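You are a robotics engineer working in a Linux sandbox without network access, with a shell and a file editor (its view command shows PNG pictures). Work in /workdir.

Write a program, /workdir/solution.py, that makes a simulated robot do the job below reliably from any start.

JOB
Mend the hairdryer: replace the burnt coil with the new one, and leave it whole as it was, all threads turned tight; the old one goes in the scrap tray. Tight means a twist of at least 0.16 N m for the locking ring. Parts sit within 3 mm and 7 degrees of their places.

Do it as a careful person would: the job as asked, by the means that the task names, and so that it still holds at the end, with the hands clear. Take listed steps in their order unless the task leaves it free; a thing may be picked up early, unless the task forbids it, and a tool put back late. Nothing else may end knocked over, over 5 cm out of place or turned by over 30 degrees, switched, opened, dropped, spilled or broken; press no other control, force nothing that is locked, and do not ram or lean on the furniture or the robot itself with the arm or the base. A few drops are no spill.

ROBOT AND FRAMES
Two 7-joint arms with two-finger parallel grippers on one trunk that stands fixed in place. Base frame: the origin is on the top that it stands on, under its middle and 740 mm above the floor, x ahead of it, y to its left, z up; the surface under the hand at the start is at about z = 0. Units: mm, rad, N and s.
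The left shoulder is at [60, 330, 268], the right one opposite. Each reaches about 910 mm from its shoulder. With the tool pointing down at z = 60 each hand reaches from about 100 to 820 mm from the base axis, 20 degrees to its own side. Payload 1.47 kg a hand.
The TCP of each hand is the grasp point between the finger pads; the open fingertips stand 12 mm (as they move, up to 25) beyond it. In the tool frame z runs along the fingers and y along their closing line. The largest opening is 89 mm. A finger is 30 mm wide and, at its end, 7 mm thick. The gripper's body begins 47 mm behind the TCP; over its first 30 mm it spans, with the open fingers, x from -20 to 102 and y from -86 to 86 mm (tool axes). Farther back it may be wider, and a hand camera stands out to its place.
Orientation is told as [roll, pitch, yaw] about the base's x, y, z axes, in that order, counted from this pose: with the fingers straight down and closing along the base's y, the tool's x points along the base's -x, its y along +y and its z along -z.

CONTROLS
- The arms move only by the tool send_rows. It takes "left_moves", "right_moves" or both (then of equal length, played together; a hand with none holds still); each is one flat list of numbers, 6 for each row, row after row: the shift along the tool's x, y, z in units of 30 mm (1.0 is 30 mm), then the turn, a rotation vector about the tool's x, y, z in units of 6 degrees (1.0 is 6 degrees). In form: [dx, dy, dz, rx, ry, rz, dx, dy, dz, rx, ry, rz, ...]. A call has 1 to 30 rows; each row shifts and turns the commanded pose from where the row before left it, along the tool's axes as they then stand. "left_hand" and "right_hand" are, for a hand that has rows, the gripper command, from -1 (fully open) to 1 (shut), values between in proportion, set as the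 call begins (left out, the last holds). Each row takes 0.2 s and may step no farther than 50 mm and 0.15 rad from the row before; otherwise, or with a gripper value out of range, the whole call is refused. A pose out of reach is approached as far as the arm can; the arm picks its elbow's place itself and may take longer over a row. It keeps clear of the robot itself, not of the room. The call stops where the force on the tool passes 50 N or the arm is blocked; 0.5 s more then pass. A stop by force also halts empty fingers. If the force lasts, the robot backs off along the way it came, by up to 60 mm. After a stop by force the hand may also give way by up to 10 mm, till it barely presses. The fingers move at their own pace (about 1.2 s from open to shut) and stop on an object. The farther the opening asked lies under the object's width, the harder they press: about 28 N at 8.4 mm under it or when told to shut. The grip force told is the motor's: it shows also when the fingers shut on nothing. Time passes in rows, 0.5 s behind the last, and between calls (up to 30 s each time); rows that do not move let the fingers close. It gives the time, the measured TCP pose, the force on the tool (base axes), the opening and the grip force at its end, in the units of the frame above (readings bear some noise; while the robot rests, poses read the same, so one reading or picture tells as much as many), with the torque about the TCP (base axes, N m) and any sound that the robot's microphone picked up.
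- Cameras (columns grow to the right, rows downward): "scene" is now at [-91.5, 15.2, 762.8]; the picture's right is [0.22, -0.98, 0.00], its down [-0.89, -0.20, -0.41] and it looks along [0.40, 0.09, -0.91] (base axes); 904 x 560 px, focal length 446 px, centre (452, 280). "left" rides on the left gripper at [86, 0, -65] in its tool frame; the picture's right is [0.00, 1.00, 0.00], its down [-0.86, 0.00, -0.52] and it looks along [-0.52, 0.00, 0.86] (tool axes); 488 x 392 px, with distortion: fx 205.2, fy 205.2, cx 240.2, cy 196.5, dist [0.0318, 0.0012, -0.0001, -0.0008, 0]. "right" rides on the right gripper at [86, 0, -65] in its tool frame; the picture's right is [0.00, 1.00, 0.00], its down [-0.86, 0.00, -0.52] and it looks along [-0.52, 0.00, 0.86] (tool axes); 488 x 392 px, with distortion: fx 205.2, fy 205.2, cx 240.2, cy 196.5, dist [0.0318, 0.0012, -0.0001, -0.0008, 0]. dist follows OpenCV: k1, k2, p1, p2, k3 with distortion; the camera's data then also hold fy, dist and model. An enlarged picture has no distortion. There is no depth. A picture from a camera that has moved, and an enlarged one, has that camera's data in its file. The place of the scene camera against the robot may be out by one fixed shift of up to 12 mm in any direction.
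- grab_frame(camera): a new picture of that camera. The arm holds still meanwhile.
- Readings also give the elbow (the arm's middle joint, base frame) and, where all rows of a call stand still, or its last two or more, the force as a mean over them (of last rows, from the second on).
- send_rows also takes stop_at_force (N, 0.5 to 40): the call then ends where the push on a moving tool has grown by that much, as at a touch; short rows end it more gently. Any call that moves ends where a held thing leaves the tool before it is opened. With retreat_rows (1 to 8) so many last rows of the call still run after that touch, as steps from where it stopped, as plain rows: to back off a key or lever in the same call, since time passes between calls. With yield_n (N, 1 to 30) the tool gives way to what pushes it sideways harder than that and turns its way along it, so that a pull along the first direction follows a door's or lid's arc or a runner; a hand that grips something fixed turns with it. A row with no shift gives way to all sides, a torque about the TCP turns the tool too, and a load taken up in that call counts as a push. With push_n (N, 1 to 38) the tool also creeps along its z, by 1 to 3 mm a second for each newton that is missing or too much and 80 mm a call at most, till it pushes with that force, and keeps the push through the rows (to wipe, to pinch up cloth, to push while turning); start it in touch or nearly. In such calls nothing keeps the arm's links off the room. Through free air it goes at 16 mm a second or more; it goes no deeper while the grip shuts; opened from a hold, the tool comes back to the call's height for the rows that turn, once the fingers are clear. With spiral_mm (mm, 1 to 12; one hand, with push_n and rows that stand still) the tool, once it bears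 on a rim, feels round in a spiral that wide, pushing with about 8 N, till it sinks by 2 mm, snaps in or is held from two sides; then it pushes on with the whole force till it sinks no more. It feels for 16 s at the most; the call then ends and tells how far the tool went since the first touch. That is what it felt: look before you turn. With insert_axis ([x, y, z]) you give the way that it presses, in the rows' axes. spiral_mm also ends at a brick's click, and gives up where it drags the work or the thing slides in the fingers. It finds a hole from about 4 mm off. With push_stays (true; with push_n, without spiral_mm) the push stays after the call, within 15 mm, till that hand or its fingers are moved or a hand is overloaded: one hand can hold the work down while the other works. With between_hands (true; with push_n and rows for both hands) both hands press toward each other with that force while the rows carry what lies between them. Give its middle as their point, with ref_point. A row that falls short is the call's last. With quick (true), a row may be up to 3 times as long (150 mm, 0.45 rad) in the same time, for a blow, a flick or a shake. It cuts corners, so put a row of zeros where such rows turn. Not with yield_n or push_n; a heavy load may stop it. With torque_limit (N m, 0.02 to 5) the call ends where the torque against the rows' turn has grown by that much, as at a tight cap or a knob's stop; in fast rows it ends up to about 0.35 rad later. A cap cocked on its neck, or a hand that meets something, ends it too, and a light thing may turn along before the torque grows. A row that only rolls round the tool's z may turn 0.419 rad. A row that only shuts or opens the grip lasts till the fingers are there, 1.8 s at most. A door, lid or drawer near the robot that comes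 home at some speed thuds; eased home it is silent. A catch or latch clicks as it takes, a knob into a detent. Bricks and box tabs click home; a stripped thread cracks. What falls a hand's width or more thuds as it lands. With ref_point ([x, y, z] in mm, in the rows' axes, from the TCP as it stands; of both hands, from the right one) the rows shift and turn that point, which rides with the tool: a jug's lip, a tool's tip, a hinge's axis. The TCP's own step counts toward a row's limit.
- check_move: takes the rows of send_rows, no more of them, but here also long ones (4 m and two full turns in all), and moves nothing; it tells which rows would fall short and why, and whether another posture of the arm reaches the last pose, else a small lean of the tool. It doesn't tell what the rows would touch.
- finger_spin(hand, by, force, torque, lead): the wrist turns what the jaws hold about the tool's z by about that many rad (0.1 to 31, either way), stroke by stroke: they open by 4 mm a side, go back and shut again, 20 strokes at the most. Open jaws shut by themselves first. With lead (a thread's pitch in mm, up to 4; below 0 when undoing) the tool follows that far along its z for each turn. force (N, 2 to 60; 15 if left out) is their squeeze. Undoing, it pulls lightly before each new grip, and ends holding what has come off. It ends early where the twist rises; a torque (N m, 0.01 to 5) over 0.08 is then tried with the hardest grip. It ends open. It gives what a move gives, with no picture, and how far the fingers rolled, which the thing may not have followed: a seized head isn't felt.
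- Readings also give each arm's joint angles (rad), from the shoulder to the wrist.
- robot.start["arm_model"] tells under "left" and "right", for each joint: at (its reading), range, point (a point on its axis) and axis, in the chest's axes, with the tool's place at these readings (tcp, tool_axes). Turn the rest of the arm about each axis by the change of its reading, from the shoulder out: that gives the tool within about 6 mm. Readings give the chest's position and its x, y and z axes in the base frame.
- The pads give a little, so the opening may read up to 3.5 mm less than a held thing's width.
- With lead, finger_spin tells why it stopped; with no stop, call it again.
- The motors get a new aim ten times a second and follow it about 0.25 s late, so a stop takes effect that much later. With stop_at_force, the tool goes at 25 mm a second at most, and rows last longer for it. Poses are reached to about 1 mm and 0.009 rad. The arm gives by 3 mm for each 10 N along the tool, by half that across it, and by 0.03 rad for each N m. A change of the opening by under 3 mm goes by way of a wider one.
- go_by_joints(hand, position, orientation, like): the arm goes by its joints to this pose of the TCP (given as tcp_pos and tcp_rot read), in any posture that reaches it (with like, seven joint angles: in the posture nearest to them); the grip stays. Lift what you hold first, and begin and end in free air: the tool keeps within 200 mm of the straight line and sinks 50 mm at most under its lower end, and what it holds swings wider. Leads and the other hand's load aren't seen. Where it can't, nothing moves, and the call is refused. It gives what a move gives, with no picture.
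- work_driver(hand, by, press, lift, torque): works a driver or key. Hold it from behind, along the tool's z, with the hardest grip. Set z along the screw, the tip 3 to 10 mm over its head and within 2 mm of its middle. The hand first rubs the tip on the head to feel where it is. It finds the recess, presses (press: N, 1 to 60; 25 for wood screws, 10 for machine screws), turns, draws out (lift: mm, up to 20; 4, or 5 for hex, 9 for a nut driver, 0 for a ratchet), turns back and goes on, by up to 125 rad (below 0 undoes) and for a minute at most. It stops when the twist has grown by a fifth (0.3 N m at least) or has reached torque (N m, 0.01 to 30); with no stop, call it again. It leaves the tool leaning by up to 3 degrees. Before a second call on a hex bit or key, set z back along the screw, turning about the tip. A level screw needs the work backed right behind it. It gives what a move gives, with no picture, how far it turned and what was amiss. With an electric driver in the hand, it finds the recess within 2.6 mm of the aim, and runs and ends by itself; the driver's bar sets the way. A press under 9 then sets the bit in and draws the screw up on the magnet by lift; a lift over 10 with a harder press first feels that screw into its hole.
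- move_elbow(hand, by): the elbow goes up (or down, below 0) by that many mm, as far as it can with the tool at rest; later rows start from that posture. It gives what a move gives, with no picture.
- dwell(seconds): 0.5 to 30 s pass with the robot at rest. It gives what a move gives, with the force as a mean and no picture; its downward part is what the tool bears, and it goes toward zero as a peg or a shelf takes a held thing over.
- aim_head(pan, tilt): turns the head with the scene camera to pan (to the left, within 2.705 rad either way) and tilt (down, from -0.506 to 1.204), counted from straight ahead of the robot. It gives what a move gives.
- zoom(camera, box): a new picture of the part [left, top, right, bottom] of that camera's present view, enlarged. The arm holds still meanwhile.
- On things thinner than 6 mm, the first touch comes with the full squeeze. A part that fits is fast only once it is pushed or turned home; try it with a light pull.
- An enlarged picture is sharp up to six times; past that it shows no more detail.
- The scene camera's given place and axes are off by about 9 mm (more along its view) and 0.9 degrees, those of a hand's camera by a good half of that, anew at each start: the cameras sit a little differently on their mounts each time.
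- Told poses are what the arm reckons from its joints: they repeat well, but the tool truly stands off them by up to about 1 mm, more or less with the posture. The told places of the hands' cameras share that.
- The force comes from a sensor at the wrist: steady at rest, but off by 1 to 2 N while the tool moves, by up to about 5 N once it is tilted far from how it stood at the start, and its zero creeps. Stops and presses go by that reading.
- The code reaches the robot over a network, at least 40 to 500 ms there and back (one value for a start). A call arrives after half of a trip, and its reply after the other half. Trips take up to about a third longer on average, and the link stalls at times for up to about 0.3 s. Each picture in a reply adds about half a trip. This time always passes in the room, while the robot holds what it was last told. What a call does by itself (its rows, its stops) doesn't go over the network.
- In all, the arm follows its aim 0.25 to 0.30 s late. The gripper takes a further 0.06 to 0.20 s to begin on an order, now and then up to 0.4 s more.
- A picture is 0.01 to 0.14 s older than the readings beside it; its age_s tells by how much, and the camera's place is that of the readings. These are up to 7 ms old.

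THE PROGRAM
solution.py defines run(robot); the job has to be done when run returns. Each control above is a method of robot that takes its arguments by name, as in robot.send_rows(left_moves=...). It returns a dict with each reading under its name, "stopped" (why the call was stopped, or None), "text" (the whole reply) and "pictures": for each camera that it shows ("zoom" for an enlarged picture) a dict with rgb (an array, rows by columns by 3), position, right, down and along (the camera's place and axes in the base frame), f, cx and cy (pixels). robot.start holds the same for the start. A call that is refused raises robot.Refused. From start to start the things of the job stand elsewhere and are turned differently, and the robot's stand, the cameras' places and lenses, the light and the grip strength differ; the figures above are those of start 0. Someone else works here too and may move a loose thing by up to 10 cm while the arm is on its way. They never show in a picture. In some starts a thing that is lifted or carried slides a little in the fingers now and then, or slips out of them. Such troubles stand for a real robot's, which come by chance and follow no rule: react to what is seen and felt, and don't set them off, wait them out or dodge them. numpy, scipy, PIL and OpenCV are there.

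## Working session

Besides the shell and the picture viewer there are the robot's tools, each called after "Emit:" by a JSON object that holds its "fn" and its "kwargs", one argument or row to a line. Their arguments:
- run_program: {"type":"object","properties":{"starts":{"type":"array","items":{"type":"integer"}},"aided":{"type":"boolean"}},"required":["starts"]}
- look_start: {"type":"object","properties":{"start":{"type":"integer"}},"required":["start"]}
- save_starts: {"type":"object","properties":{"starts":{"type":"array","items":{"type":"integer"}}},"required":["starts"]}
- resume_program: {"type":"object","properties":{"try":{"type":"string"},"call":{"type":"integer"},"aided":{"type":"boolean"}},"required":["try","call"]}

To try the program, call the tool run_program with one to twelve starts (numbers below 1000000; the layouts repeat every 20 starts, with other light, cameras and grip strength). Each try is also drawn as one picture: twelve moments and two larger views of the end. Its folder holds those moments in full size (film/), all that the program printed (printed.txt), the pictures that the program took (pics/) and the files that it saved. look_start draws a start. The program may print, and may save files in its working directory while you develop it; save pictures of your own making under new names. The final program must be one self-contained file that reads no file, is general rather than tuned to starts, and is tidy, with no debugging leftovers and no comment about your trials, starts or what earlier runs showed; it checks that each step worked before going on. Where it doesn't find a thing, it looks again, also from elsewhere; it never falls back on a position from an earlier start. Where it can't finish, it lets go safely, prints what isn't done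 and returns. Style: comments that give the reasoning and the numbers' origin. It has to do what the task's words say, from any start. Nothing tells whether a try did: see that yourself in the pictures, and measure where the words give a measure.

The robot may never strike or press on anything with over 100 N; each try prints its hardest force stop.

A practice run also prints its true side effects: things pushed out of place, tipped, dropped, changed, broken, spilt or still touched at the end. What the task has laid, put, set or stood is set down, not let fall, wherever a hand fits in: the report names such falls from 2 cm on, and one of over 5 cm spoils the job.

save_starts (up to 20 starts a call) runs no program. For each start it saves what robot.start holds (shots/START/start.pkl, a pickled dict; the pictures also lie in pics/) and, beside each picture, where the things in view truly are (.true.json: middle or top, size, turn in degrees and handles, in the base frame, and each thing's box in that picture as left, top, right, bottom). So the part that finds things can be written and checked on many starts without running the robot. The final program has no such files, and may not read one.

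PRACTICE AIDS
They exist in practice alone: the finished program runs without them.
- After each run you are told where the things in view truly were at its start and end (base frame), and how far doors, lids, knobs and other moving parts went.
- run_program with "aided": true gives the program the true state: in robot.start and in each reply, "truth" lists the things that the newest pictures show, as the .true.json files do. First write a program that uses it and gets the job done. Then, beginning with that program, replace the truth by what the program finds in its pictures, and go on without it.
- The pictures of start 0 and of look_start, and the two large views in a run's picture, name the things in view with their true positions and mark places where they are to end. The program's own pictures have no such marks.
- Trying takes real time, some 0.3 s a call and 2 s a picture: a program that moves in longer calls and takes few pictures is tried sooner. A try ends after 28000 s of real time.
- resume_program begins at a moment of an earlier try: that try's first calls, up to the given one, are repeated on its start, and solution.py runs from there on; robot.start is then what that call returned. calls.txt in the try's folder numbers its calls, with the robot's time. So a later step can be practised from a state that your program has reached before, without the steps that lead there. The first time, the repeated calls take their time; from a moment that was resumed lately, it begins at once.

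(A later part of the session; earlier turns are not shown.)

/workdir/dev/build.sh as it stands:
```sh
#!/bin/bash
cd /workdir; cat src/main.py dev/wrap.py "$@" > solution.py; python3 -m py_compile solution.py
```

View /workdir/runs/073_start153/film.png

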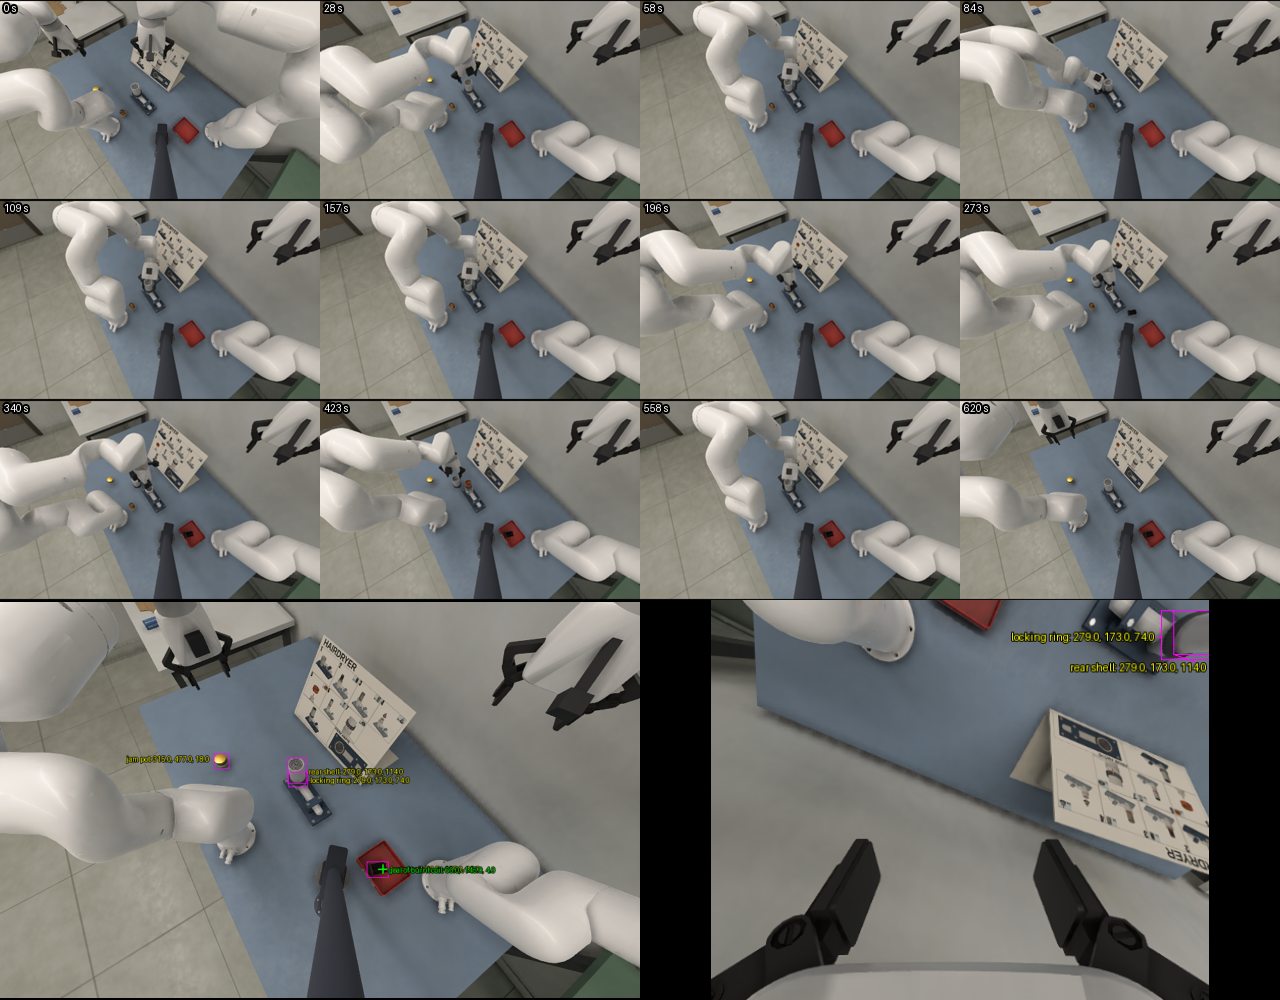

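View /workdir/runs/073_start161/film.png

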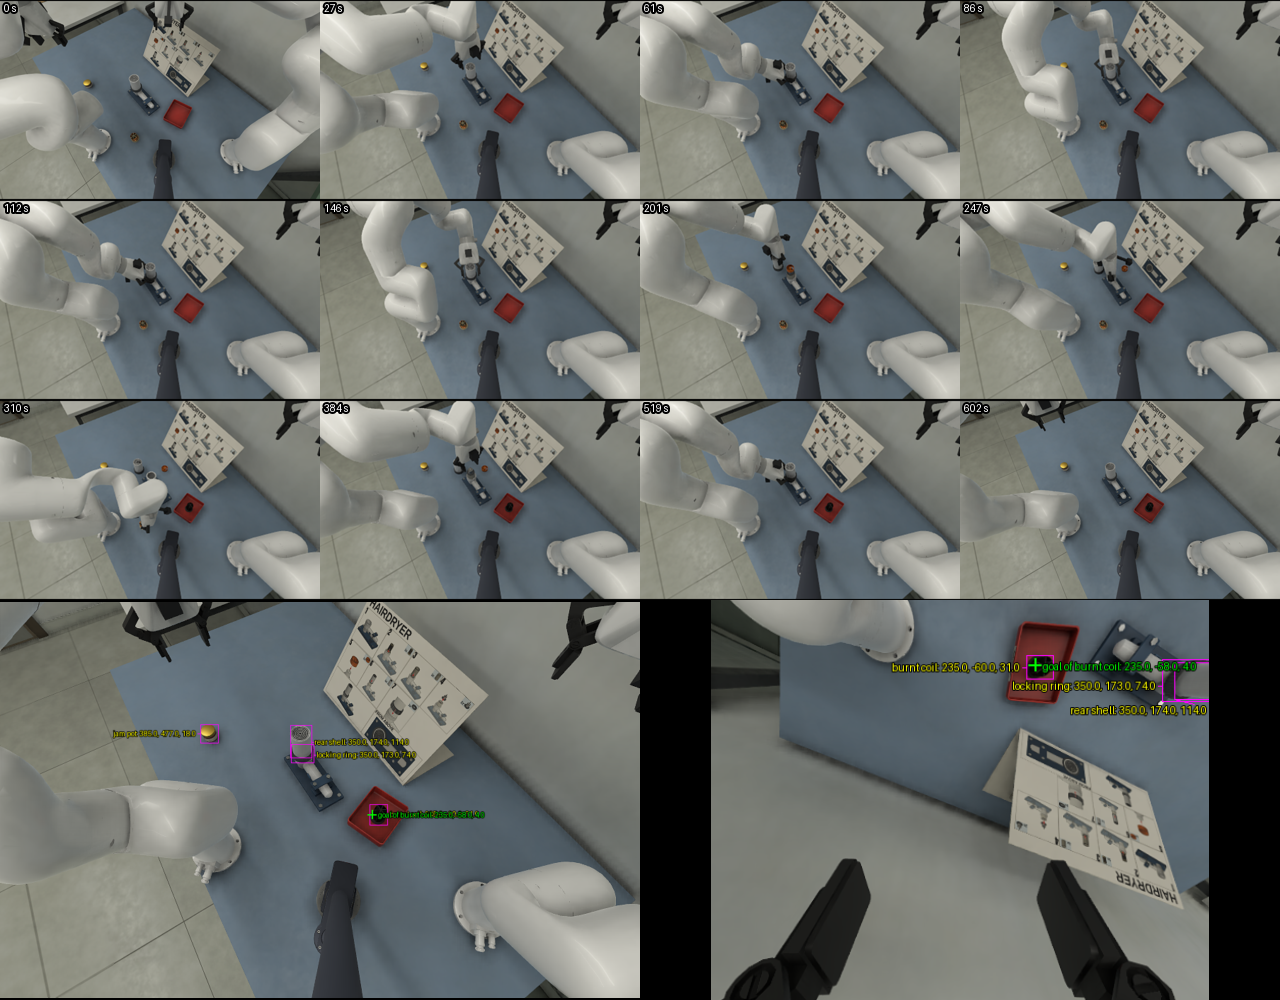

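View /workdir/runs/073_start163/film.png

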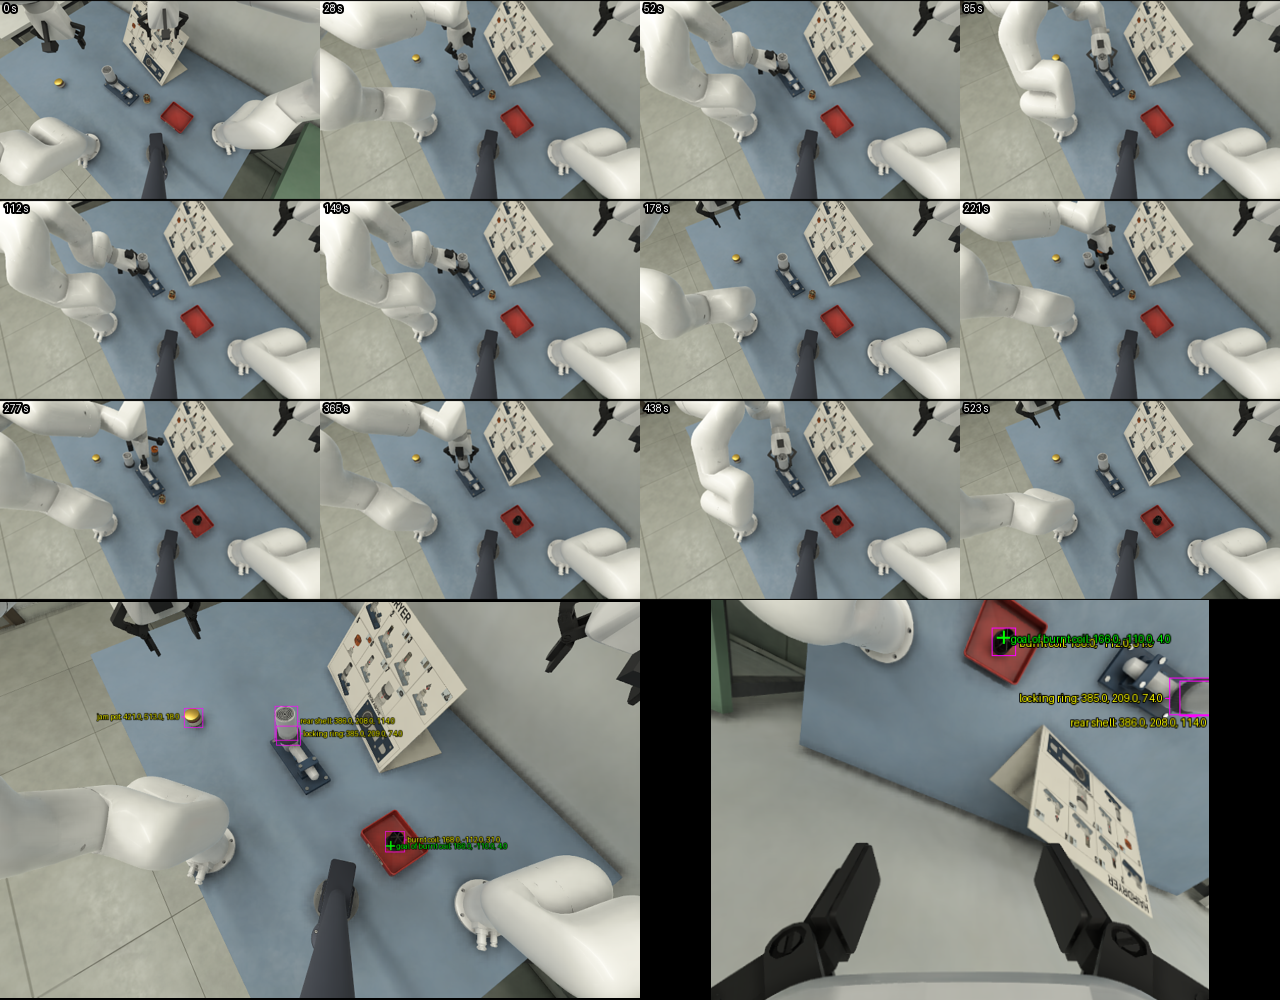

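```bash
cd /workdir && ls runs/073_start153/pics | grep png | tr '\n' ' '; echo; ls runs/073_start163/pics | grep png | tr '\n' ' '; md5sum solution.py
```

```text
000_left.png 000_right.png 000_scene.png 009_scene.png 010_zoom.png 014_zoom.png 017_zoom.png 021_zoom.png 026_scene.png 027_zoom.png 028_zoom.png 116_scene.png 117_zoom.png 118_zoom.png 121_zoom.png 126_zoom.png 139_zoom.png 142_zoom.png 148_zoom.png 160_zoom.png 164_left.png 167_zoom.png 172_zoom.png 183_zoom.png 186_zoom.png 189_zoom.png 193_zoom.png 198_zoom.png 199_zoom.png 206_left.png 209_zoom.png 210_zoom.png 211_zoom.png 234_left.png 241_zoom.png 242_zoom.png 250_zoom.png 251_zoom.png 255_zoom.png 260_zoom.png 275_zoom.png 280_zoom.png 292_zoom.png 295_zoom.png 300_zoom.png 310_left.png 313_zoom.png 316_zoom.png 322_zoom.png 335_zoom.png 339_scene.png 340_zoom.png 423_zoom.png 
000_left.png 000_right.png 000_scene.png 009_scene.png 010_zoom.png 014_zoom.png 017_zoom.png 021_zoom.png 025_scene.png 026_zoom.png 027_zoom.png 112_scene.png 113_zoom.png 114_zoom.png 117_zoom.png 122_zoom.png 135_zoom.png 138_zoom.png 144_zoom.png 156_zoom.png 160_left.png 163_zoom.png 168_zoom.png 182_zoom.png 185_left.png 188_zoom.png 191_zoom.png 196_zoom.png 200_zoom.png 203_zoom.png 206_zoom.png 209_zoom.png 214_zoom.png 226_zoom.png 230_zoom.png 235_zoom.png 245_left.png 248_zoom.png 251_zoom.png 256_zoom.png 270_zoom.png 274_scene.png 275_zoom.png 348_zoom.png 5fee5fc2e587407ef316ba7505911f7d  solution.py
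```

Emit:
{"fn": "run_program", "kwargs": {
  "starts": [164,165,166,167,168,169,170,171,172,173,174,175]
}}

```text
start 164: the program ran to its end; ended at 541 s after 297 calls; force stops 0; side effects: none; picture: runs/074_start164/film.png
truly, at the start (base frame, mm): coil middle [247.0, 193.0, 27.0], turned 3.0 degrees; rear shell middle [350.0, 173.0, 114.0], turned -135.0 degrees; locking ring middle [350.0, 173.0, 74.0], turned -135.0 degrees; scrap top [153.0, -96.0, 4.0], turned -144.0 degrees; leaflet middle [529.0, 16.0, 133.0], turned -150.0 degrees; jam pot middle [385.0, 477.0, 18.0], turned -149.0 degrees; scrap tray middle [153.0, -96.0, 15.0], turned -144.0 degrees
truly, at the end (base frame, mm): heat shield middle [351.0, 174.0, 77.0], turned -134.0 degrees; fan motor middle [351.0, 174.0, 123.0], turned -135.0 degrees; fan wheel middle [351.0, 174.0, 138.0], turned -135.0 degrees; rear shell middle [350.0, 174.0, 114.0], turned -134.0 degrees; locking ring middle [350.0, 173.0, 74.0], turned -108.0 degrees; burnt coil middle [153.0, -97.0, 31.0], turned -132.0 degrees; scrap top [153.0, -96.0, 4.0], turned -144.0 degrees; jam pot middle [385.0, 477.0, 18.0], turned -149.0 degrees
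The locking ring took a twist of 0.54 N m.
The hairdryer is mended, and the burnt coil is in the scrap tray.

start 165: the program ran to its end; ended at 533 s after 312 calls; force stops 0; side effects: none; picture: runs/074_start165/film.png
truly, at the start (base frame, mm): coil middle [169.0, 255.0, 27.0], turned 132.0 degrees; rear shell middle [350.0, 173.0, 114.0], turned -135.0 degrees; locking ring middle [350.0, 173.0, 74.0], turned -135.0 degrees; scrap top [131.0, -145.0, 4.0], turned -135.0 degrees; jam pot middle [385.0, 477.0, 18.0], turned -149.0 degrees; leaflet middle [581.0, 79.0, 133.0], turned -142.0 degrees
truly, at the end (base frame, mm): heat shield middle [350.0, 174.0, 77.0], turned -135.0 degrees; fan motor middle [350.0, 174.0, 123.0], turned -134.0 degrees; fan wheel middle [350.0, 174.0, 138.0], turned -135.0 degrees; rear shell middle [350.0, 173.0, 114.0], turned -133.0 degrees; locking ring middle [350.0, 173.0, 74.0], turned -109.0 degrees; burnt coil middle [131.0, -145.0, 31.0], turned -135.0 degrees; scrap top [131.0, -145.0, 4.0], turned -135.0 degrees; jam pot middle [385.0, 477.0, 18.0], turned -149.0 degrees
The locking ring took a twist of 0.52 N m.
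The hairdryer is mended, and the burnt coil is in the scrap tray.

start 166: the program ran to its end; ended at 497 s after 294 calls; force stops 0; side effects: none; picture: runs/074_start166/film.png
truly, at the start (base frame, mm): coil middle [187.0, 110.0, 27.0], turned 132.0 degrees; rear shell middle [421.0, 244.0, 114.0], turned -135.0 degrees; locking ring middle [421.0, 244.0, 74.0], turned -135.0 degrees; scrap top [202.0, -74.0, 4.0], turned -135.0 degrees; leaflet middle [552.0, -12.0, 133.0], turned -137.0 degrees; jam pot middle [456.0, 548.0, 18.0], turned -149.0 degrees
truly, at the end (base frame, mm): heat shield middle [420.0, 244.0, 77.0], turned -134.0 degrees; fan motor middle [420.0, 244.0, 123.0], turned -134.0 degrees; fan wheel middle [420.0, 244.0, 138.0], turned -135.0 degrees; rear shell middle [421.0, 244.0, 114.0], turned -134.0 degrees; locking ring middle [421.0, 244.0, 74.0], turned -113.0 degrees; burnt coil middle [202.0, -76.0, 31.0], turned -135.0 degrees; scrap top [202.0, -74.0, 4.0], turned -135.0 degrees; jam pot middle [456.0, 548.0, 18.0], turned -149.0 degrees
The locking ring took a twist of 0.40 N m.
The hairdryer is mended, and the burnt coil is in the scrap tray.

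start 167: the program ran to its end; ended at 511 s after 288 calls; force stops 0; side effects: none; picture: runs/074_start167/film.png
truly, at the start (base frame, mm): coil middle [263.0, 186.0, 27.0], turned -51.0 degrees; rear shell middle [385.0, 209.0, 114.0], turned -135.0 degrees; locking ring middle [385.0, 209.0, 74.0], turned -135.0 degrees; scrap top [166.0, -110.0, 4.0], turned -135.0 degrees; leaflet middle [476.0, -91.0, 133.0], turned -132.0 degrees; jam pot middle [421.0, 513.0, 18.0], turned -149.0 degrees
truly, at the end (base frame, mm): heat shield middle [386.0, 208.0, 77.0], turned -135.0 degrees; fan motor middle [386.0, 208.0, 123.0], turned -135.0 degrees; fan wheel middle [385.0, 209.0, 138.0], turned -135.0 degrees; rear shell middle [385.0, 209.0, 114.0], turned -134.0 degrees; locking ring middle [385.0, 209.0, 74.0], turned -96.0 degrees; burnt coil middle [166.0, -110.0, 31.0], turned -135.0 degrees; scrap top [166.0, -110.0, 4.0], turned -135.0 degrees; jam pot middle [421.0, 513.0, 18.0], turned -149.0 degrees
The locking ring took a twist of 0.80 N m.
The hairdryer is mended, and the burnt coil is in the scrap tray.

start 168: the program ran to its end; ended at 477 s after 294 calls; force stops 0; side effects: none; picture: runs/074_start168/film.png
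truly, at the start (base frame, mm): coil middle [200.0, 126.0, 27.0], turned -122.0 degrees; rear shell middle [421.0, 244.0, 114.0], turned -135.0 degrees; locking ring middle [421.0, 244.0, 74.0], turned -135.0 degrees; scrap top [202.0, -74.0, 4.0], turned -135.0 degrees; leaflet middle [510.0, -51.0, 133.0], turned -144.0 degrees; jam pot middle [456.0, 548.0, 18.0], turned -149.0 degrees; scrap tray middle [202.0, -74.0, 15.0], turned -135.0 degrees
truly, at the end (base frame, mm): heat shield middle [422.0, 244.0, 77.0], turned -135.0 degrees; fan motor middle [422.0, 244.0, 123.0], turned -135.0 degrees; fan wheel middle [422.0, 244.0, 138.0], turned -135.0 degrees; rear shell middle [421.0, 244.0, 114.0], turned -135.0 degrees; locking ring middle [421.0, 244.0, 74.0], turned -112.0 degrees; burnt coil middle [204.0, -76.0, 31.0], turned -135.0 degrees; scrap top [202.0, -74.0, 4.0], turned -135.0 degrees; jam pot middle [456.0, 548.0, 18.0], turned -149.0 degrees
The locking ring took a twist of 0.53 N m.
The hairdryer is mended, and the burnt coil is in the scrap tray.

start 169: the program ran to its end; ended at 621 s after 297 calls; force stops 0; side effects: none; picture: runs/074_start169/film.png
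truly, at the start (base frame, mm): coil middle [375.0, -10.0, 27.0], turned 11.0 degrees; rear shell middle [350.0, 173.0, 114.0], turned -135.0 degrees; locking ring middle [350.0, 173.0, 74.0], turned -135.0 degrees; scrap top [131.0, -145.0, 4.0], turned -135.0 degrees; leaflet middle [510.0, -178.0, 133.0], turned -135.0 degrees; jam pot middle [385.0, 477.0, 18.0], turned -149.0 degrees; scrap tray middle [131.0, -145.0, 15.0], turned -135.0 degrees
truly, at the end (base frame, mm): heat shield middle [351.0, 173.0, 77.0], turned -135.0 degrees; fan motor middle [351.0, 173.0, 123.0], turned -135.0 degrees; fan wheel middle [351.0, 173.0, 138.0], turned -135.0 degrees; rear shell middle [351.0, 173.0, 114.0], turned -134.0 degrees; locking ring middle [350.0, 173.0, 74.0], turned -108.0 degrees; burnt coil middle [132.0, -146.0, 31.0], turned -135.0 degrees; scrap top [131.0, -145.0, 4.0], turned -135.0 degrees; jam pot middle [385.0, 477.0, 18.0], turned -149.0 degrees
The locking ring took a twist of 0.53 N m.
The hairdryer is mended, and the burnt coil is in the scrap tray.

start 170: the program ran to its end; ended at 578 s after 359 calls; force stops 0; side effects: none; picture: runs/074_start170/film.png
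truly, at the start (base frame, mm): coil middle [183.0, 216.0, 27.0], turned 111.0 degrees; rear shell middle [279.0, 173.0, 114.0], turned -135.0 degrees; locking ring middle [279.0, 173.0, 74.0], turned -135.0 degrees; scrap top [60.0, -145.0, 4.0], turned -135.0 degrees; leaflet middle [507.0, 84.0, 133.0], turned -124.0 degrees; jam pot middle [315.0, 477.0, 18.0], turned -149.0 degrees
truly, at the end (base frame, mm): heat shield middle [279.0, 173.0, 77.0], turned -136.0 degrees; fan motor middle [279.0, 173.0, 123.0], turned -136.0 degrees; fan wheel middle [279.0, 173.0, 138.0], turned -136.0 degrees; rear shell middle [280.0, 173.0, 114.0], turned -135.0 degrees; locking ring middle [279.0, 173.0, 74.0], turned -105.0 degrees; burnt coil middle [61.0, -146.0, 31.0], turned -135.0 degrees; scrap top [60.0, -145.0, 4.0], turned -135.0 degrees; jam pot middle [315.0, 477.0, 18.0], turned -149.0 degrees; leaflet middle [507.0, 84.0, 133.0], turned -124.0 degrees
The locking ring took a twist of 0.48 N m.
The hairdryer is mended, and the burnt coil is in the scrap tray.

start 171: the program ran to its end; ended at 561 s after 321 calls; force stops 0; side effects: none; picture: runs/074_start171/film.png
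truly, at the start (base frame, mm): coil middle [356.0, 107.0, 27.0], turned -141.0 degrees; rear shell middle [350.0, 244.0, 114.0], turned -135.0 degrees; locking ring middle [350.0, 244.0, 74.0], turned -135.0 degrees; scrap top [218.0, 7.0, 4.0], turned 152.0 degrees; jam pot middle [385.0, 548.0, 18.0], turned -148.0 degrees; scrap tray middle [218.0, 7.0, 15.0], turned 152.0 degrees; leaflet middle [599.0, 62.0, 133.0], turned -130.0 degrees
truly, at the end (base frame, mm): heat shield middle [351.0, 245.0, 77.0], turned -135.0 degrees; fan motor middle [351.0, 245.0, 123.0], turned -136.0 degrees; fan wheel middle [351.0, 245.0, 138.0], turned -136.0 degrees; rear shell middle [350.0, 244.0, 114.0], turned -134.0 degrees; locking ring middle [350.0, 244.0, 74.0], turned -123.0 degrees; burnt coil middle [219.0, 6.0, 31.0], turned 164.0 degrees; scrap top [218.0, 7.0, 4.0], turned 152.0 degrees; jam pot middle [385.0, 548.0, 18.0], turned -148.0 degrees
Once more: the new coil is no longer where it was.
The locking ring took a twist of 0.48 N m.
The hairdryer is mended, and the burnt coil is in the scrap tray.

start 172: the program ran to its end; ended at 541 s after 311 calls; force stops 0; side effects: none; picture: runs/074_start172/film.png
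truly, at the start (base frame, mm): coil middle [85.0, 58.0, 27.0], turned 129.0 degrees; rear shell middle [315.0, 209.0, 114.0], turned -135.0 degrees; locking ring middle [315.0, 209.0, 74.0], turned -135.0 degrees; scrap top [95.0, -110.0, 4.0], turned -135.0 degrees; leaflet middle [523.0, -37.0, 133.0], turned -148.0 degrees; jam pot middle [350.0, 513.0, 18.0], turned -148.0 degrees
truly, at the end (base frame, mm): heat shield middle [315.0, 209.0, 77.0], turned -135.0 degrees; fan motor middle [315.0, 209.0, 123.0], turned -135.0 degrees; fan wheel middle [315.0, 208.0, 138.0], turned -135.0 degrees; rear shell middle [314.0, 209.0, 114.0], turned -135.0 degrees; locking ring middle [315.0, 209.0, 74.0], turned -109.0 degrees; burnt coil middle [94.0, -109.0, 31.0], turned -135.0 degrees; scrap top [95.0, -110.0, 4.0], turned -135.0 degrees; jam pot middle [350.0, 513.0, 18.0], turned -148.0 degrees
The locking ring took a twist of 0.52 N m.
The hairdryer is mended, and the burnt coil is in the scrap tray.

start 173: the program ran to its end; ended at 967 s after 676 calls; force stops 0; side effects: none; picture: runs/074_start173/film.png
truly, at the start (base frame, mm): coil middle [152.0, 260.0, 27.0], turned -101.0 degrees; rear shell middle [279.0, 173.0, 114.0], turned -135.0 degrees; locking ring middle [279.0, 173.0, 74.0], turned -135.0 degrees; scrap top [60.0, -145.0, 4.0], turned -135.0 degrees; leaflet middle [541.0, 58.0, 133.0], turned -131.0 degrees; jam pot middle [315.0, 477.0, 18.0], turned -148.0 degrees
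truly, at the end (base frame, mm): heat shield middle [280.0, 172.0, 77.0], turned -135.0 degrees; fan motor middle [280.0, 172.0, 123.0], turned -135.0 degrees; fan wheel middle [280.0, 173.0, 138.0], turned -135.0 degrees; rear shell middle [279.0, 173.0, 114.0], turned -135.0 degrees; locking ring middle [279.0, 173.0, 74.0], turned -100.0 degrees; burnt coil middle [60.0, -145.0, 31.0], turned -135.0 degrees; scrap top [60.0, -145.0, 4.0], turned -135.0 degrees; jam pot middle [315.0, 477.0, 18.0], turned -148.0 degrees
Once more: the jaws did not get hold of the new coil.
The locking ring took a twist of 0.43 N m.
The hairdryer is mended, and the burnt coil is in the scrap tray.

start 174: the program ran to its end; ended at 545 s after 360 calls; force stops 0; side effects: none; picture: runs/074_start174/film.png
truly, at the start (base frame, mm): coil middle [97.0, 65.0, 27.0], turned -53.0 degrees; rear shell middle [279.0, 173.0, 114.0], turned -135.0 degrees; locking ring middle [279.0, 173.0, 74.0], turned -135.0 degrees; scrap top [60.0, -145.0, 4.0], turned -135.0 degrees; leaflet middle [466.0, 20.0, 133.0], turned -141.0 degrees; jam pot middle [315.0, 477.0, 18.0], turned -149.0 degrees
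truly, at the end (base frame, mm): heat shield middle [280.0, 173.0, 77.0], turned -135.0 degrees; fan motor middle [280.0, 173.0, 123.0], turned -135.0 degrees; fan wheel middle [280.0, 173.0, 138.0], turned -135.0 degrees; rear shell middle [279.0, 173.0, 114.0], turned -135.0 degrees; locking ring middle [279.0, 173.0, 74.0], turned -107.0 degrees; burnt coil middle [61.0, -146.0, 31.0], turned 165.0 degrees; scrap top [60.0, -145.0, 4.0], turned -135.0 degrees; jam pot middle [315.0, 477.0, 18.0], turned -149.0 degrees
The locking ring took a twist of 0.86 N m.
The hairdryer is mended, and the burnt coil is in the scrap tray.

start 175: the program ran to its end; ended at 550 s after 308 calls; force stops 0; side effects: none; picture: runs/074_start175/film.png
truly, at the start (base frame, mm): coil middle [212.0, 197.0, 27.0], turned 174.0 degrees; rear shell middle [279.0, 102.0, 114.0], turned -135.0 degrees; locking ring middle [279.0, 102.0, 74.0], turned -135.0 degrees; scrap top [101.0, -111.0, 4.0], turned 135.0 degrees; leaflet middle [512.0, -43.0, 133.0], turned -118.0 degrees; jam pot middle [315.0, 407.0, 18.0], turned -149.0 degrees
truly, at the end (base frame, mm): heat shield middle [280.0, 102.0, 77.0], turned -135.0 degrees; fan motor middle [279.0, 102.0, 123.0], turned -136.0 degrees; fan wheel middle [279.0, 103.0, 138.0], turned -134.0 degrees; rear shell middle [279.0, 102.0, 114.0], turned -133.0 degrees; locking ring middle [279.0, 102.0, 74.0], turned -113.0 degrees; burnt coil middle [103.0, -110.0, 31.0], turned 165.0 degrees; scrap top [101.0, -111.0, 4.0], turned 135.0 degrees; jam pot middle [315.0, 407.0, 18.0], turned -149.0 degrees
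The locking ring took a twist of 0.57 N m.
The hairdryer is mended, and the burnt coil is in the scrap tray.
```

View /workdir/runs/074_start173/film.png

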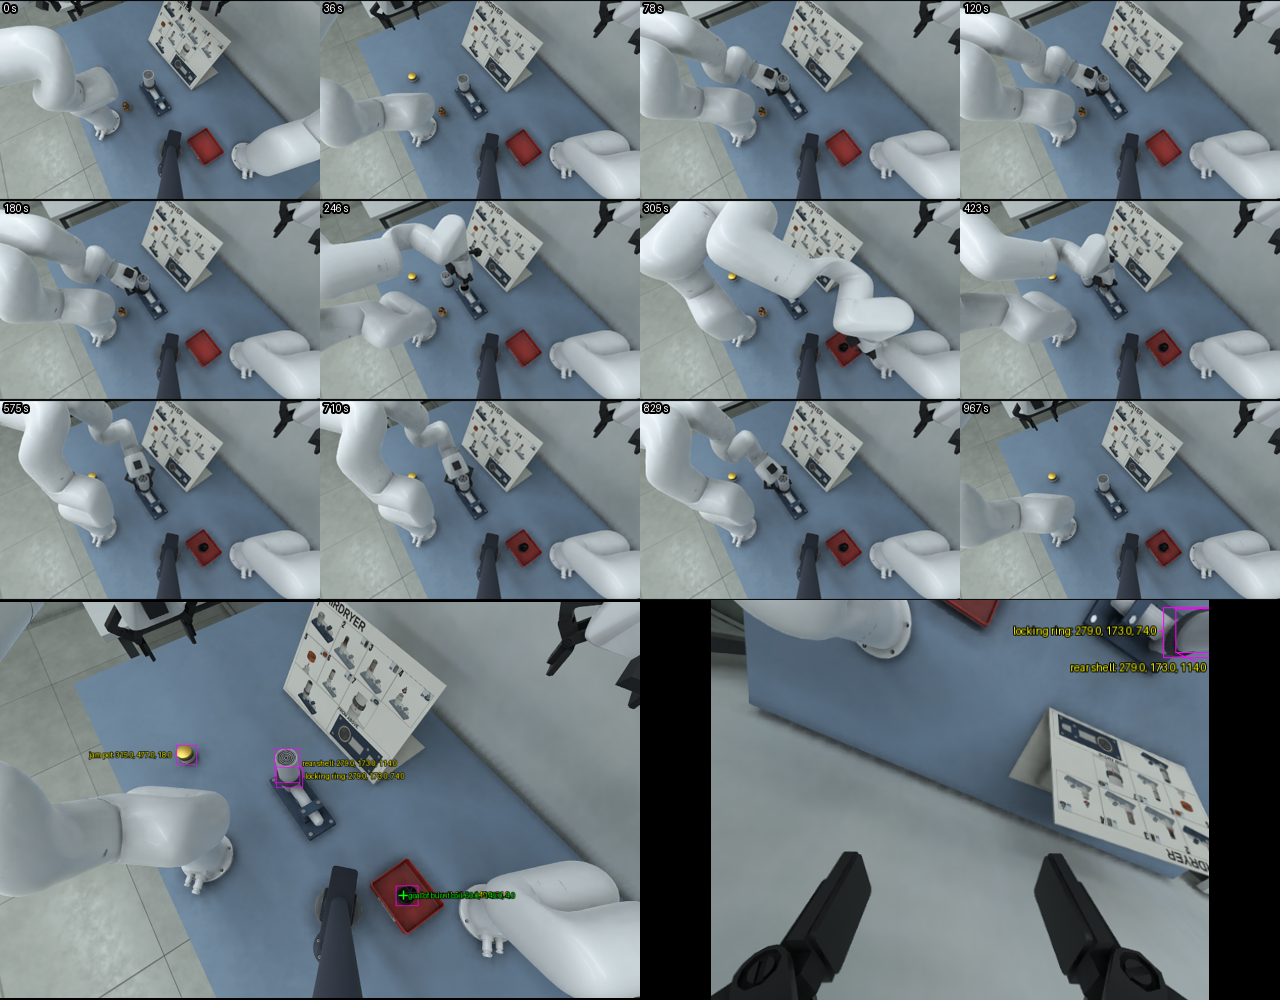

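```bash
cd /workdir && ls runs/074_start173/pics | grep png | tr '\n' ' '; echo; awk '{print $1,$2,$4}' runs/074_start173/calls.txt | sed -n '185,600p' | grep -v check_move | tr '\n' ';' | cut -c1-7000; cat dev/wrap.py | head -80
```

```text
000_left.png 000_right.png 000_scene.png 009_scene.png 010_zoom.png 014_zoom.png 017_zoom.png 021_zoom.png 026_scene.png 027_zoom.png 028_zoom.png 115_scene.png 116_zoom.png 117_zoom.png 120_zoom.png 125_zoom.png 138_zoom.png 141_zoom.png 147_zoom.png 159_zoom.png 167_left.png 170_zoom.png 176_zoom.png 189_zoom.png 197_left.png 205_zoom.png 208_zoom.png 213_zoom.png 221_zoom.png 224_zoom.png 227_zoom.png 230_zoom.png 260_zoom.png 275_zoom.png 280_zoom.png 292_zoom.png 295_zoom.png 301_zoom.png 311_left.png 314_zoom.png 317_zoom.png 322_zoom.png 335_zoom.png 339_scene.png 340_zoom.png 725_zoom.png 
185 320.5 send_rows;186 322.0 send_rows;188 324.8 send_rows;189 325.1 zoom;191 327.3 send_rows;192 327.6 zoom;194 329.8 send_rows;195 330.1 zoom;197 332.1 send_rows;198 332.4 zoom;199 333.9 send_rows;225 344.9 send_rows;227 345.6 zoom;228 346.8 send_rows;229 349.3 send_rows;230 351.2 send_rows;232 353.4 send_rows;234 359.9 send_rows;236 363.2 send_rows;237 364.9 send_rows;238 366.4 send_rows;240 368.8 send_rows;241 369.2 zoom;242 370.6 send_rows;244 372.6 send_rows;246 373.3 zoom;247 374.5 send_rows;248 377.0 send_rows;249 378.6 send_rows;250 380.5 send_rows;252 385.5 send_rows;254 390.8 send_rows;255 392.2 send_rows;256 393.7 send_rows;257 394.1 zoom;259 397.4 send_rows;260 397.7 zoom;261 399.4 send_rows;263 401.5 send_rows;265 402.2 zoom;266 403.4 send_rows;267 407.7 send_rows;268 409.6 send_rows;269 411.4 send_rows;271 415.9 send_rows;273 422.6 send_rows;274 422.9 grab_frame;275 424.6 send_rows;276 426.7 send_rows;277 426.9 zoom;279 429.5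 send_rows;280 429.9 zoom;281 431.6 send_rows;283 434.2 send_rows;285 434.8 zoom;286 436.0 send_rows;287 439.1 send_rows;288 441.0 send_rows;289 443.5 send_rows;291 447.5 send_rows;293 454.9 send_rows;294 457.7 send_rows;295 459.2 send_rows;296 460.9 send_rows;297 461.2 zoom;299 465.1 send_rows;300 466.4 aim_head;301 466.7 grab_frame;302 467.2 zoom;303 469.1 send_rows;308 474.1 send_rows;309 476.4 send_rows;310 477.9 send_rows;311 480.4 send_rows;312 482.6 send_rows;313 484.7 send_rows;314 488.4 send_rows;315 489.9 send_rows;316 492.1 send_rows;317 493.6 send_rows;318 494.7 send_rows;319 495.8 send_rows;320 496.8 send_rows;321 497.9 send_rows;322 499.0 send_rows;323 500.1 send_rows;324 501.1 send_rows;325 502.2 send_rows;326 503.3 send_rows;327 504.4 send_rows;328 505.5 send_rows;329 506.6 send_rows;330 507.7 send_rows;331 508.7 send_rows;332 510.6 send_rows;333 511.7 send_rows;334 512.8 send_rows;335 513.9 send_rows;336 515.0 send_rows;337 516.1 send_rows;338 517.2 send_rows;339 518.2 send_rows;340 519.3 send_rows;341 520.4 send_rows;342 521.5 send_rows;343 522.5 send_rows;344 523.6 send_rows;345 524.7 send_rows;346 525.7 send_rows;347 526.8 send_rows;348 529.1 send_rows;349 532.0 send_rows;350 533.5 send_rows;351 537.2 send_rows;352 538.7 send_rows;353 541.0 send_rows;354 542.4 send_rows;355 543.5 send_rows;356 544.7 send_rows;357 545.7 send_rows;358 546.8 send_rows;359 547.9 send_rows;360 549.1 send_rows;361 550.1 send_rows;362 551.2 send_rows;363 552.2 send_rows;364 553.3 send_rows;365 554.4 send_rows;366 555.5 send_rows;367 556.5 send_rows;368 557.6 send_rows;369 558.7 send_rows;370 559.8 send_rows;371 560.9 send_rows;372 561.9 send_rows;373 563.0 send_rows;374 564.1 send_rows;375 565.1 send_rows;376 566.3 send_rows;377 567.4 send_rows;378 568.5 send_rows;379 569.6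 send_rows;380 570.6 send_rows;381 571.7 send_rows;382 572.8 send_rows;383 573.8 send_rows;384 575.0 send_rows;385 576.2 send_rows;386 578.9 send_rows;387 580.3 send_rows;388 583.7 send_rows;389 585.2 send_rows;390 587.3 send_rows;391 589.0 send_rows;392 590.1 send_rows;393 591.2 send_rows;394 592.3 send_rows;395 593.4 send_rows;396 594.4 send_rows;397 595.5 send_rows;398 596.6 send_rows;399 597.7 send_rows;400 598.7 send_rows;401 599.8 send_rows;402 601.0 send_rows;403 602.0 send_rows;404 603.1 send_rows;405 604.2 send_rows;406 605.3 send_rows;407 606.4 send_rows;408 607.4 send_rows;409 608.6 send_rows;410 609.6 send_rows;411 610.7 send_rows;412 611.9 send_rows;413 613.0 send_rows;414 614.0 send_rows;415 615.1 send_rows;416 616.2 send_rows;417 617.3 send_rows;418 618.4 send_rows;419 619.5 send_rows;420 620.5 send_rows;421 621.6 send_rows;422 623.7 send_rows;423 626.4 send_rows;424 628.4 send_rows;425 631.9 send_rows;426 633.4 send_rows;427 635.5 send_rows;428 636.9 send_rows;429 638.0 send_rows;430 639.1 send_rows;431 640.2 send_rows;432 641.3 send_rows;433 642.4 send_rows;434 643.5 send_rows;435 644.6 send_rows;436 645.7 send_rows;437 646.8 send_rows;438 647.9 send_rows;439 649.0 send_rows;440 650.2 send_rows;441 651.3 send_rows;442 652.4 send_rows;443 653.4 send_rows;444 654.6 send_rows;445 655.7 send_rows;446 656.8 send_rows;447 657.9 send_rows;448 659.0 send_rows;449 660.0 send_rows;450 661.1 send_rows;451 662.1 send_rows;452 663.2 send_rows;453 664.3 send_rows;454 665.5 send_rows;455 666.6 send_rows;456 667.7 send_rows;457 668.7 send_rows;458 669.8 send_rows;459 671.3 send_rows;460 674.0 send_rows;461 675.5 send_rows;462 679.1 send_rows;463 680.6 send_rows;464 683.0 send_rows;465 684.5 send_rows;466 685.5 send_rows;467 686.6 send_rows;468 687.6 send_rows;469 688.7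 send_rows;470 689.8 send_rows;471 690.8 send_rows;472 691.9 send_rows;473 693.0 send_rows;474 694.1 send_rows;475 695.1 send_rows;476 696.2 send_rows;477 697.3 send_rows;478 698.3 send_rows;479 699.4 send_rows;480 700.5 send_rows;481 701.6 send_rows;482 702.7 send_rows;483 703.8 send_rows;484 704.8 send_rows;485 705.9 send_rows;486 707.0 send_rows;487 708.1 send_rows;488 709.2 send_rows;489 710.3 send_rows;490 711.4 send_rows;491 712.4 send_rows;492 713.5 send_rows;493 714.6 send_rows;494 715.7 send_rows;495 716.9 send_rows;496 718.4 send_rows;497 721.1 send_rows;498 722.5 send_rows;499 726.4 send_rows;500 727.8 send_rows;501 730.1 send_rows;502 731.6 send_rows;503 732.9 send_rows;504 734.8 send_rows;505 736.0 send_rows;506 737.1 send_rows;507 738.2 send_rows;508 739.3 send_rows;509 740.5 send_rows;510 741.6 send_rows;511 742.7 send_rows;512 743.8 send_rows;513 744.8 send_rows;514 745.9 send_rows;515 746.9 send_rows;516 748.0 send_rows;517 749.1 send_rows;518 750.2 send_rows;519 751.3 send_rows;520 752.4 send_rows;521 753.5 send_rows;522 754.6 send_rows;523 755.7 send_rows;524 756.8 send_rows;525 757.9 send_rows;526 759.0 send_rows;527 760.1 send_rows;528 761.2 send_rows;529 762.2 send_rows;530 763.3 send_rows;531 764.4 send_rows;532 765.6 send_rows;533 768.3 send_rows;534 770.9 send_rows;535 772.4 send_rows;536 775.8 send_rows;537 777.3 send_rows;538 779.4 send_rows;539 780.9 send_rows;540 781.9 send_rows;541 783.1 send_rows;542 784.2 send_rows;543 785.3 send_rows;544 786.4 send_rows;545 787.5 send_rows;546 788.6 send_rows;547 789.8 send_rows;548 790.9 send_rows;549 792.0 send_rows;550 793.0 send_rows;551 794.1 send_rows;552 795.2 send_rows;553 796.2 send_rows;554 797.4 send_rows;555 798.4 send_rows;556 799.5 send_rows;557 800.5 send_rows;558 801.7 send_rows;559 802.7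 send_rows;560 803.9 send_rows;561 805.0 send_rows;562 806.1 send_rows;563 807.2 send_rows;564 808.3 send_rows;565 809.4 send_rows;566 810.5 send_rows;567 811.5 send_rows;568 812.6 send_rows;569 813.7 send_rows;570 814.9 send_rows;571 817.6 send_rows;572 819.8 send_rows;573 823.8 send_rows;574 825.4 send_rows;575 827.6 send_rows;576 829.1 send_rows;577 830.2 send_rows;578 831.3 send_rows;579 832.4 send_rows;580 833.5 send_rows;581 834.6 send_rows;582 835.6 send_rows;583 836.7 send_rows;584 837.9 send_rows;585 839.0 send_rows;586 840.1 send_rows;587 841.1 send_rows;588 842.2 send_rows;589 843.3 send_rows;590 844.3 send_rows;591 845.4 send


# ---- development wrapper (not part of the final file)
import builtins, traceback, sys, time as _time
np.set_printoptions(precision=2, suppress=True, linewidth=200)
_log = open('log.txt', 'w')
def log(*a):
    builtins.print(*a, file=_log); _log.flush()
class Spy:
    def __init__(s, r):
        s._r = r; s.start = r.start; s.Refused = r.Refused; s.n = 0
    def __getattr__(s, name):
        f = getattr(s._r, name)
        def call(**kw):
            who = [fr.name for fr in traceback.extract_stack()[:-1] if fr.name not in ('call', 'follow', 'move', 'run', 'mend', '<genexpr>', 'persist', 'carry', '<module>', 'wrapped', '_run', '<lambda>', '_run_code', '_run_module_as_main', 'run_path', '_run_module_code')][-3:]
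            try: r = f(**kw)
            except Exception as e:
                log('REFUSED', name, who, e); raise
            s.n += 1
            o = {k: v for k, v in kw.items() if not k.endswith('_moves')}
            if name == 'check_move':
                log(f'[{s.n}] check', '/'.join(who), r['text'][:160].replace('\n', ' | '))
            elif name in ('zoom', 'grab_frame'):
                log(f'[{s.n}] {name}', '/'.join(who), o)
                for t in r.get('truth', []) or []:
                    if t['name'] not in ('leaflet', 'jam pot', 'scrap'): log('        truth', t['name'], t.get('centre'), t.get('size'), 'yaw', t.get('yaw'), 'tilt', t.get('tilt'), t.get('foot_top_z'))
            else:
                n = len(kw.get('left_moves', kw.get('right_moves', []))) // 6
                ex = [l for l in r['text'].split('\n') if not l.startswith(('left_', 'right_', 'clock', 'chest', 'head', 'stops so', 'left joints', 'right joints', 'stopped in'))]
                log(f"[{s.n}] {'/'.join(who)} n={n}", {k: (round(v, 2) if isinstance(v, float) else v) for k, v in o.items()} or '', f"t={r['clock']}", np.array(r['left_tcp_pos']), np.degrees(r['left_tcp_rot']).round(1), 'F', r['left_wrist_force'], 'T', r['left_ft_torque'], 'gap', r['left_finger_gap'], r['left_grasp_force'], 'STOP ' + str(r['stopped'])[:200] if r['stopped'] else '', ' | '.join(ex)[:600])
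            return r
        return call
def _trace(name):
    f = globals()[name]
    def wrapped(*a, **k):
        h = f(*a, **k)
        if traceback.extract_stack()[-2].name not in ('<genexpr>',): log('      ', name, next((k for k, v in globals().items() if v is a[1]), 'other'), f'{h.score:.2f}', h.point, h.angle)
        return h
    globals()[name] = wrapped
_trace('match'); _trace('match_by_size')
def print(*a):
    log('PRINT', *a); builtins.print(*a)
_run = run
def run(robot):
    try: _run(Spy(robot))
    except Exception:
        log(traceback.format_exc()); raise
```

```bash
cd /workdir && bash dev/build.sh && tail -5 solution.py && cat dev/lg.py
```

```text
_run = run
def run(robot):
    try: _run(Spy(robot))
    except Exception:
        log(traceback.format_exc()); raise
import sys,re
# lg.py run_start from to [truth-regex]
r,st=sys.argv[1].split('_'); L=open(f'/workdir/runs/{int(r):03d}_start{st}/log.txt').read().split('\n')
a,b=int(sys.argv[2]),int(sys.argv[3]); tr=sys.argv[4] if len(sys.argv)>4 else 'xxx'
last=max(int(m.group(1)) for l in L if (m:=re.match(r'\[(\d+)\]',l)))
if a<0: a+=last
if b<=0: b+=last
n=0
for l in L:
    m=re.match(r'\[(\d+)\]',l)
    if m: n=int(m.group(1))
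    if not a<=n<=b: continue
    if l.strip().startswith('truth'):
        if re.search(tr,l): print(re.sub(r'\.0\b','',l.strip()).replace('truth','     ~'))
        continue
    if 'check' in l and 'every row' in l: continue
    l=l.replace('the force on the tool changed by as much as was asked; the commanded pose now lies on the row\'s line, as far along as the tool got','FORCE').replace('(left hand)','').replace("'",'').replace('stop_at_force','saf').replace('left_hand','g').replace('camera: ','')
    l=re.sub(r' T \[[^]]*\]','',l) if '-T' not in sys.argv else l
    l=re.sub(r', box: \[[^]]*\]','',l)
    print(re.sub(r' +',' ',l)[:420])
```

Emit:
{"fn": "run_program", "kwargs": {
  "starts": [173],
  "aided": true
}}

```text
start 173: the program ran to its end; ended at 1040 s after 724 calls; force stops 0; side effects: none; picture: runs/075_start173/film.png
truly, at the start (base frame, mm): coil middle [152.0, 260.0, 27.0], turned -101.0 degrees; rear shell middle [279.0, 173.0, 114.0], turned -135.0 degrees; locking ring middle [279.0, 173.0, 74.0], turned -135.0 degrees; scrap top [60.0, -145.0, 4.0], turned -135.0 degrees; leaflet middle [541.0, 58.0, 133.0], turned -131.0 degrees; jam pot middle [315.0, 477.0, 18.0], turned -148.0 degrees
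truly, at the end (base frame, mm): heat shield middle [280.0, 173.0, 76.0], turned -135.0 degrees; fan motor middle [279.0, 173.0, 123.0], turned -135.0 degrees; fan wheel middle [279.0, 173.0, 137.0], turned -135.0 degrees; rear shell middle [279.0, 173.0, 114.0], turned -134.0 degrees; locking ring middle [279.0, 173.0, 74.0], turned -100.0 degrees; burnt coil middle [61.0, -146.0, 31.0], turned -135.0 degrees; scrap top [60.0, -145.0, 4.0], turned -135.0 degrees; jam pot middle [315.0, 477.0, 18.0], turned -148.0 degrees
Once more: the new coil slipped from the fingers.
The locking ring took a twist of 0.42 N m.
The hairdryer is mended, and the burnt coil is in the scrap tray.
```

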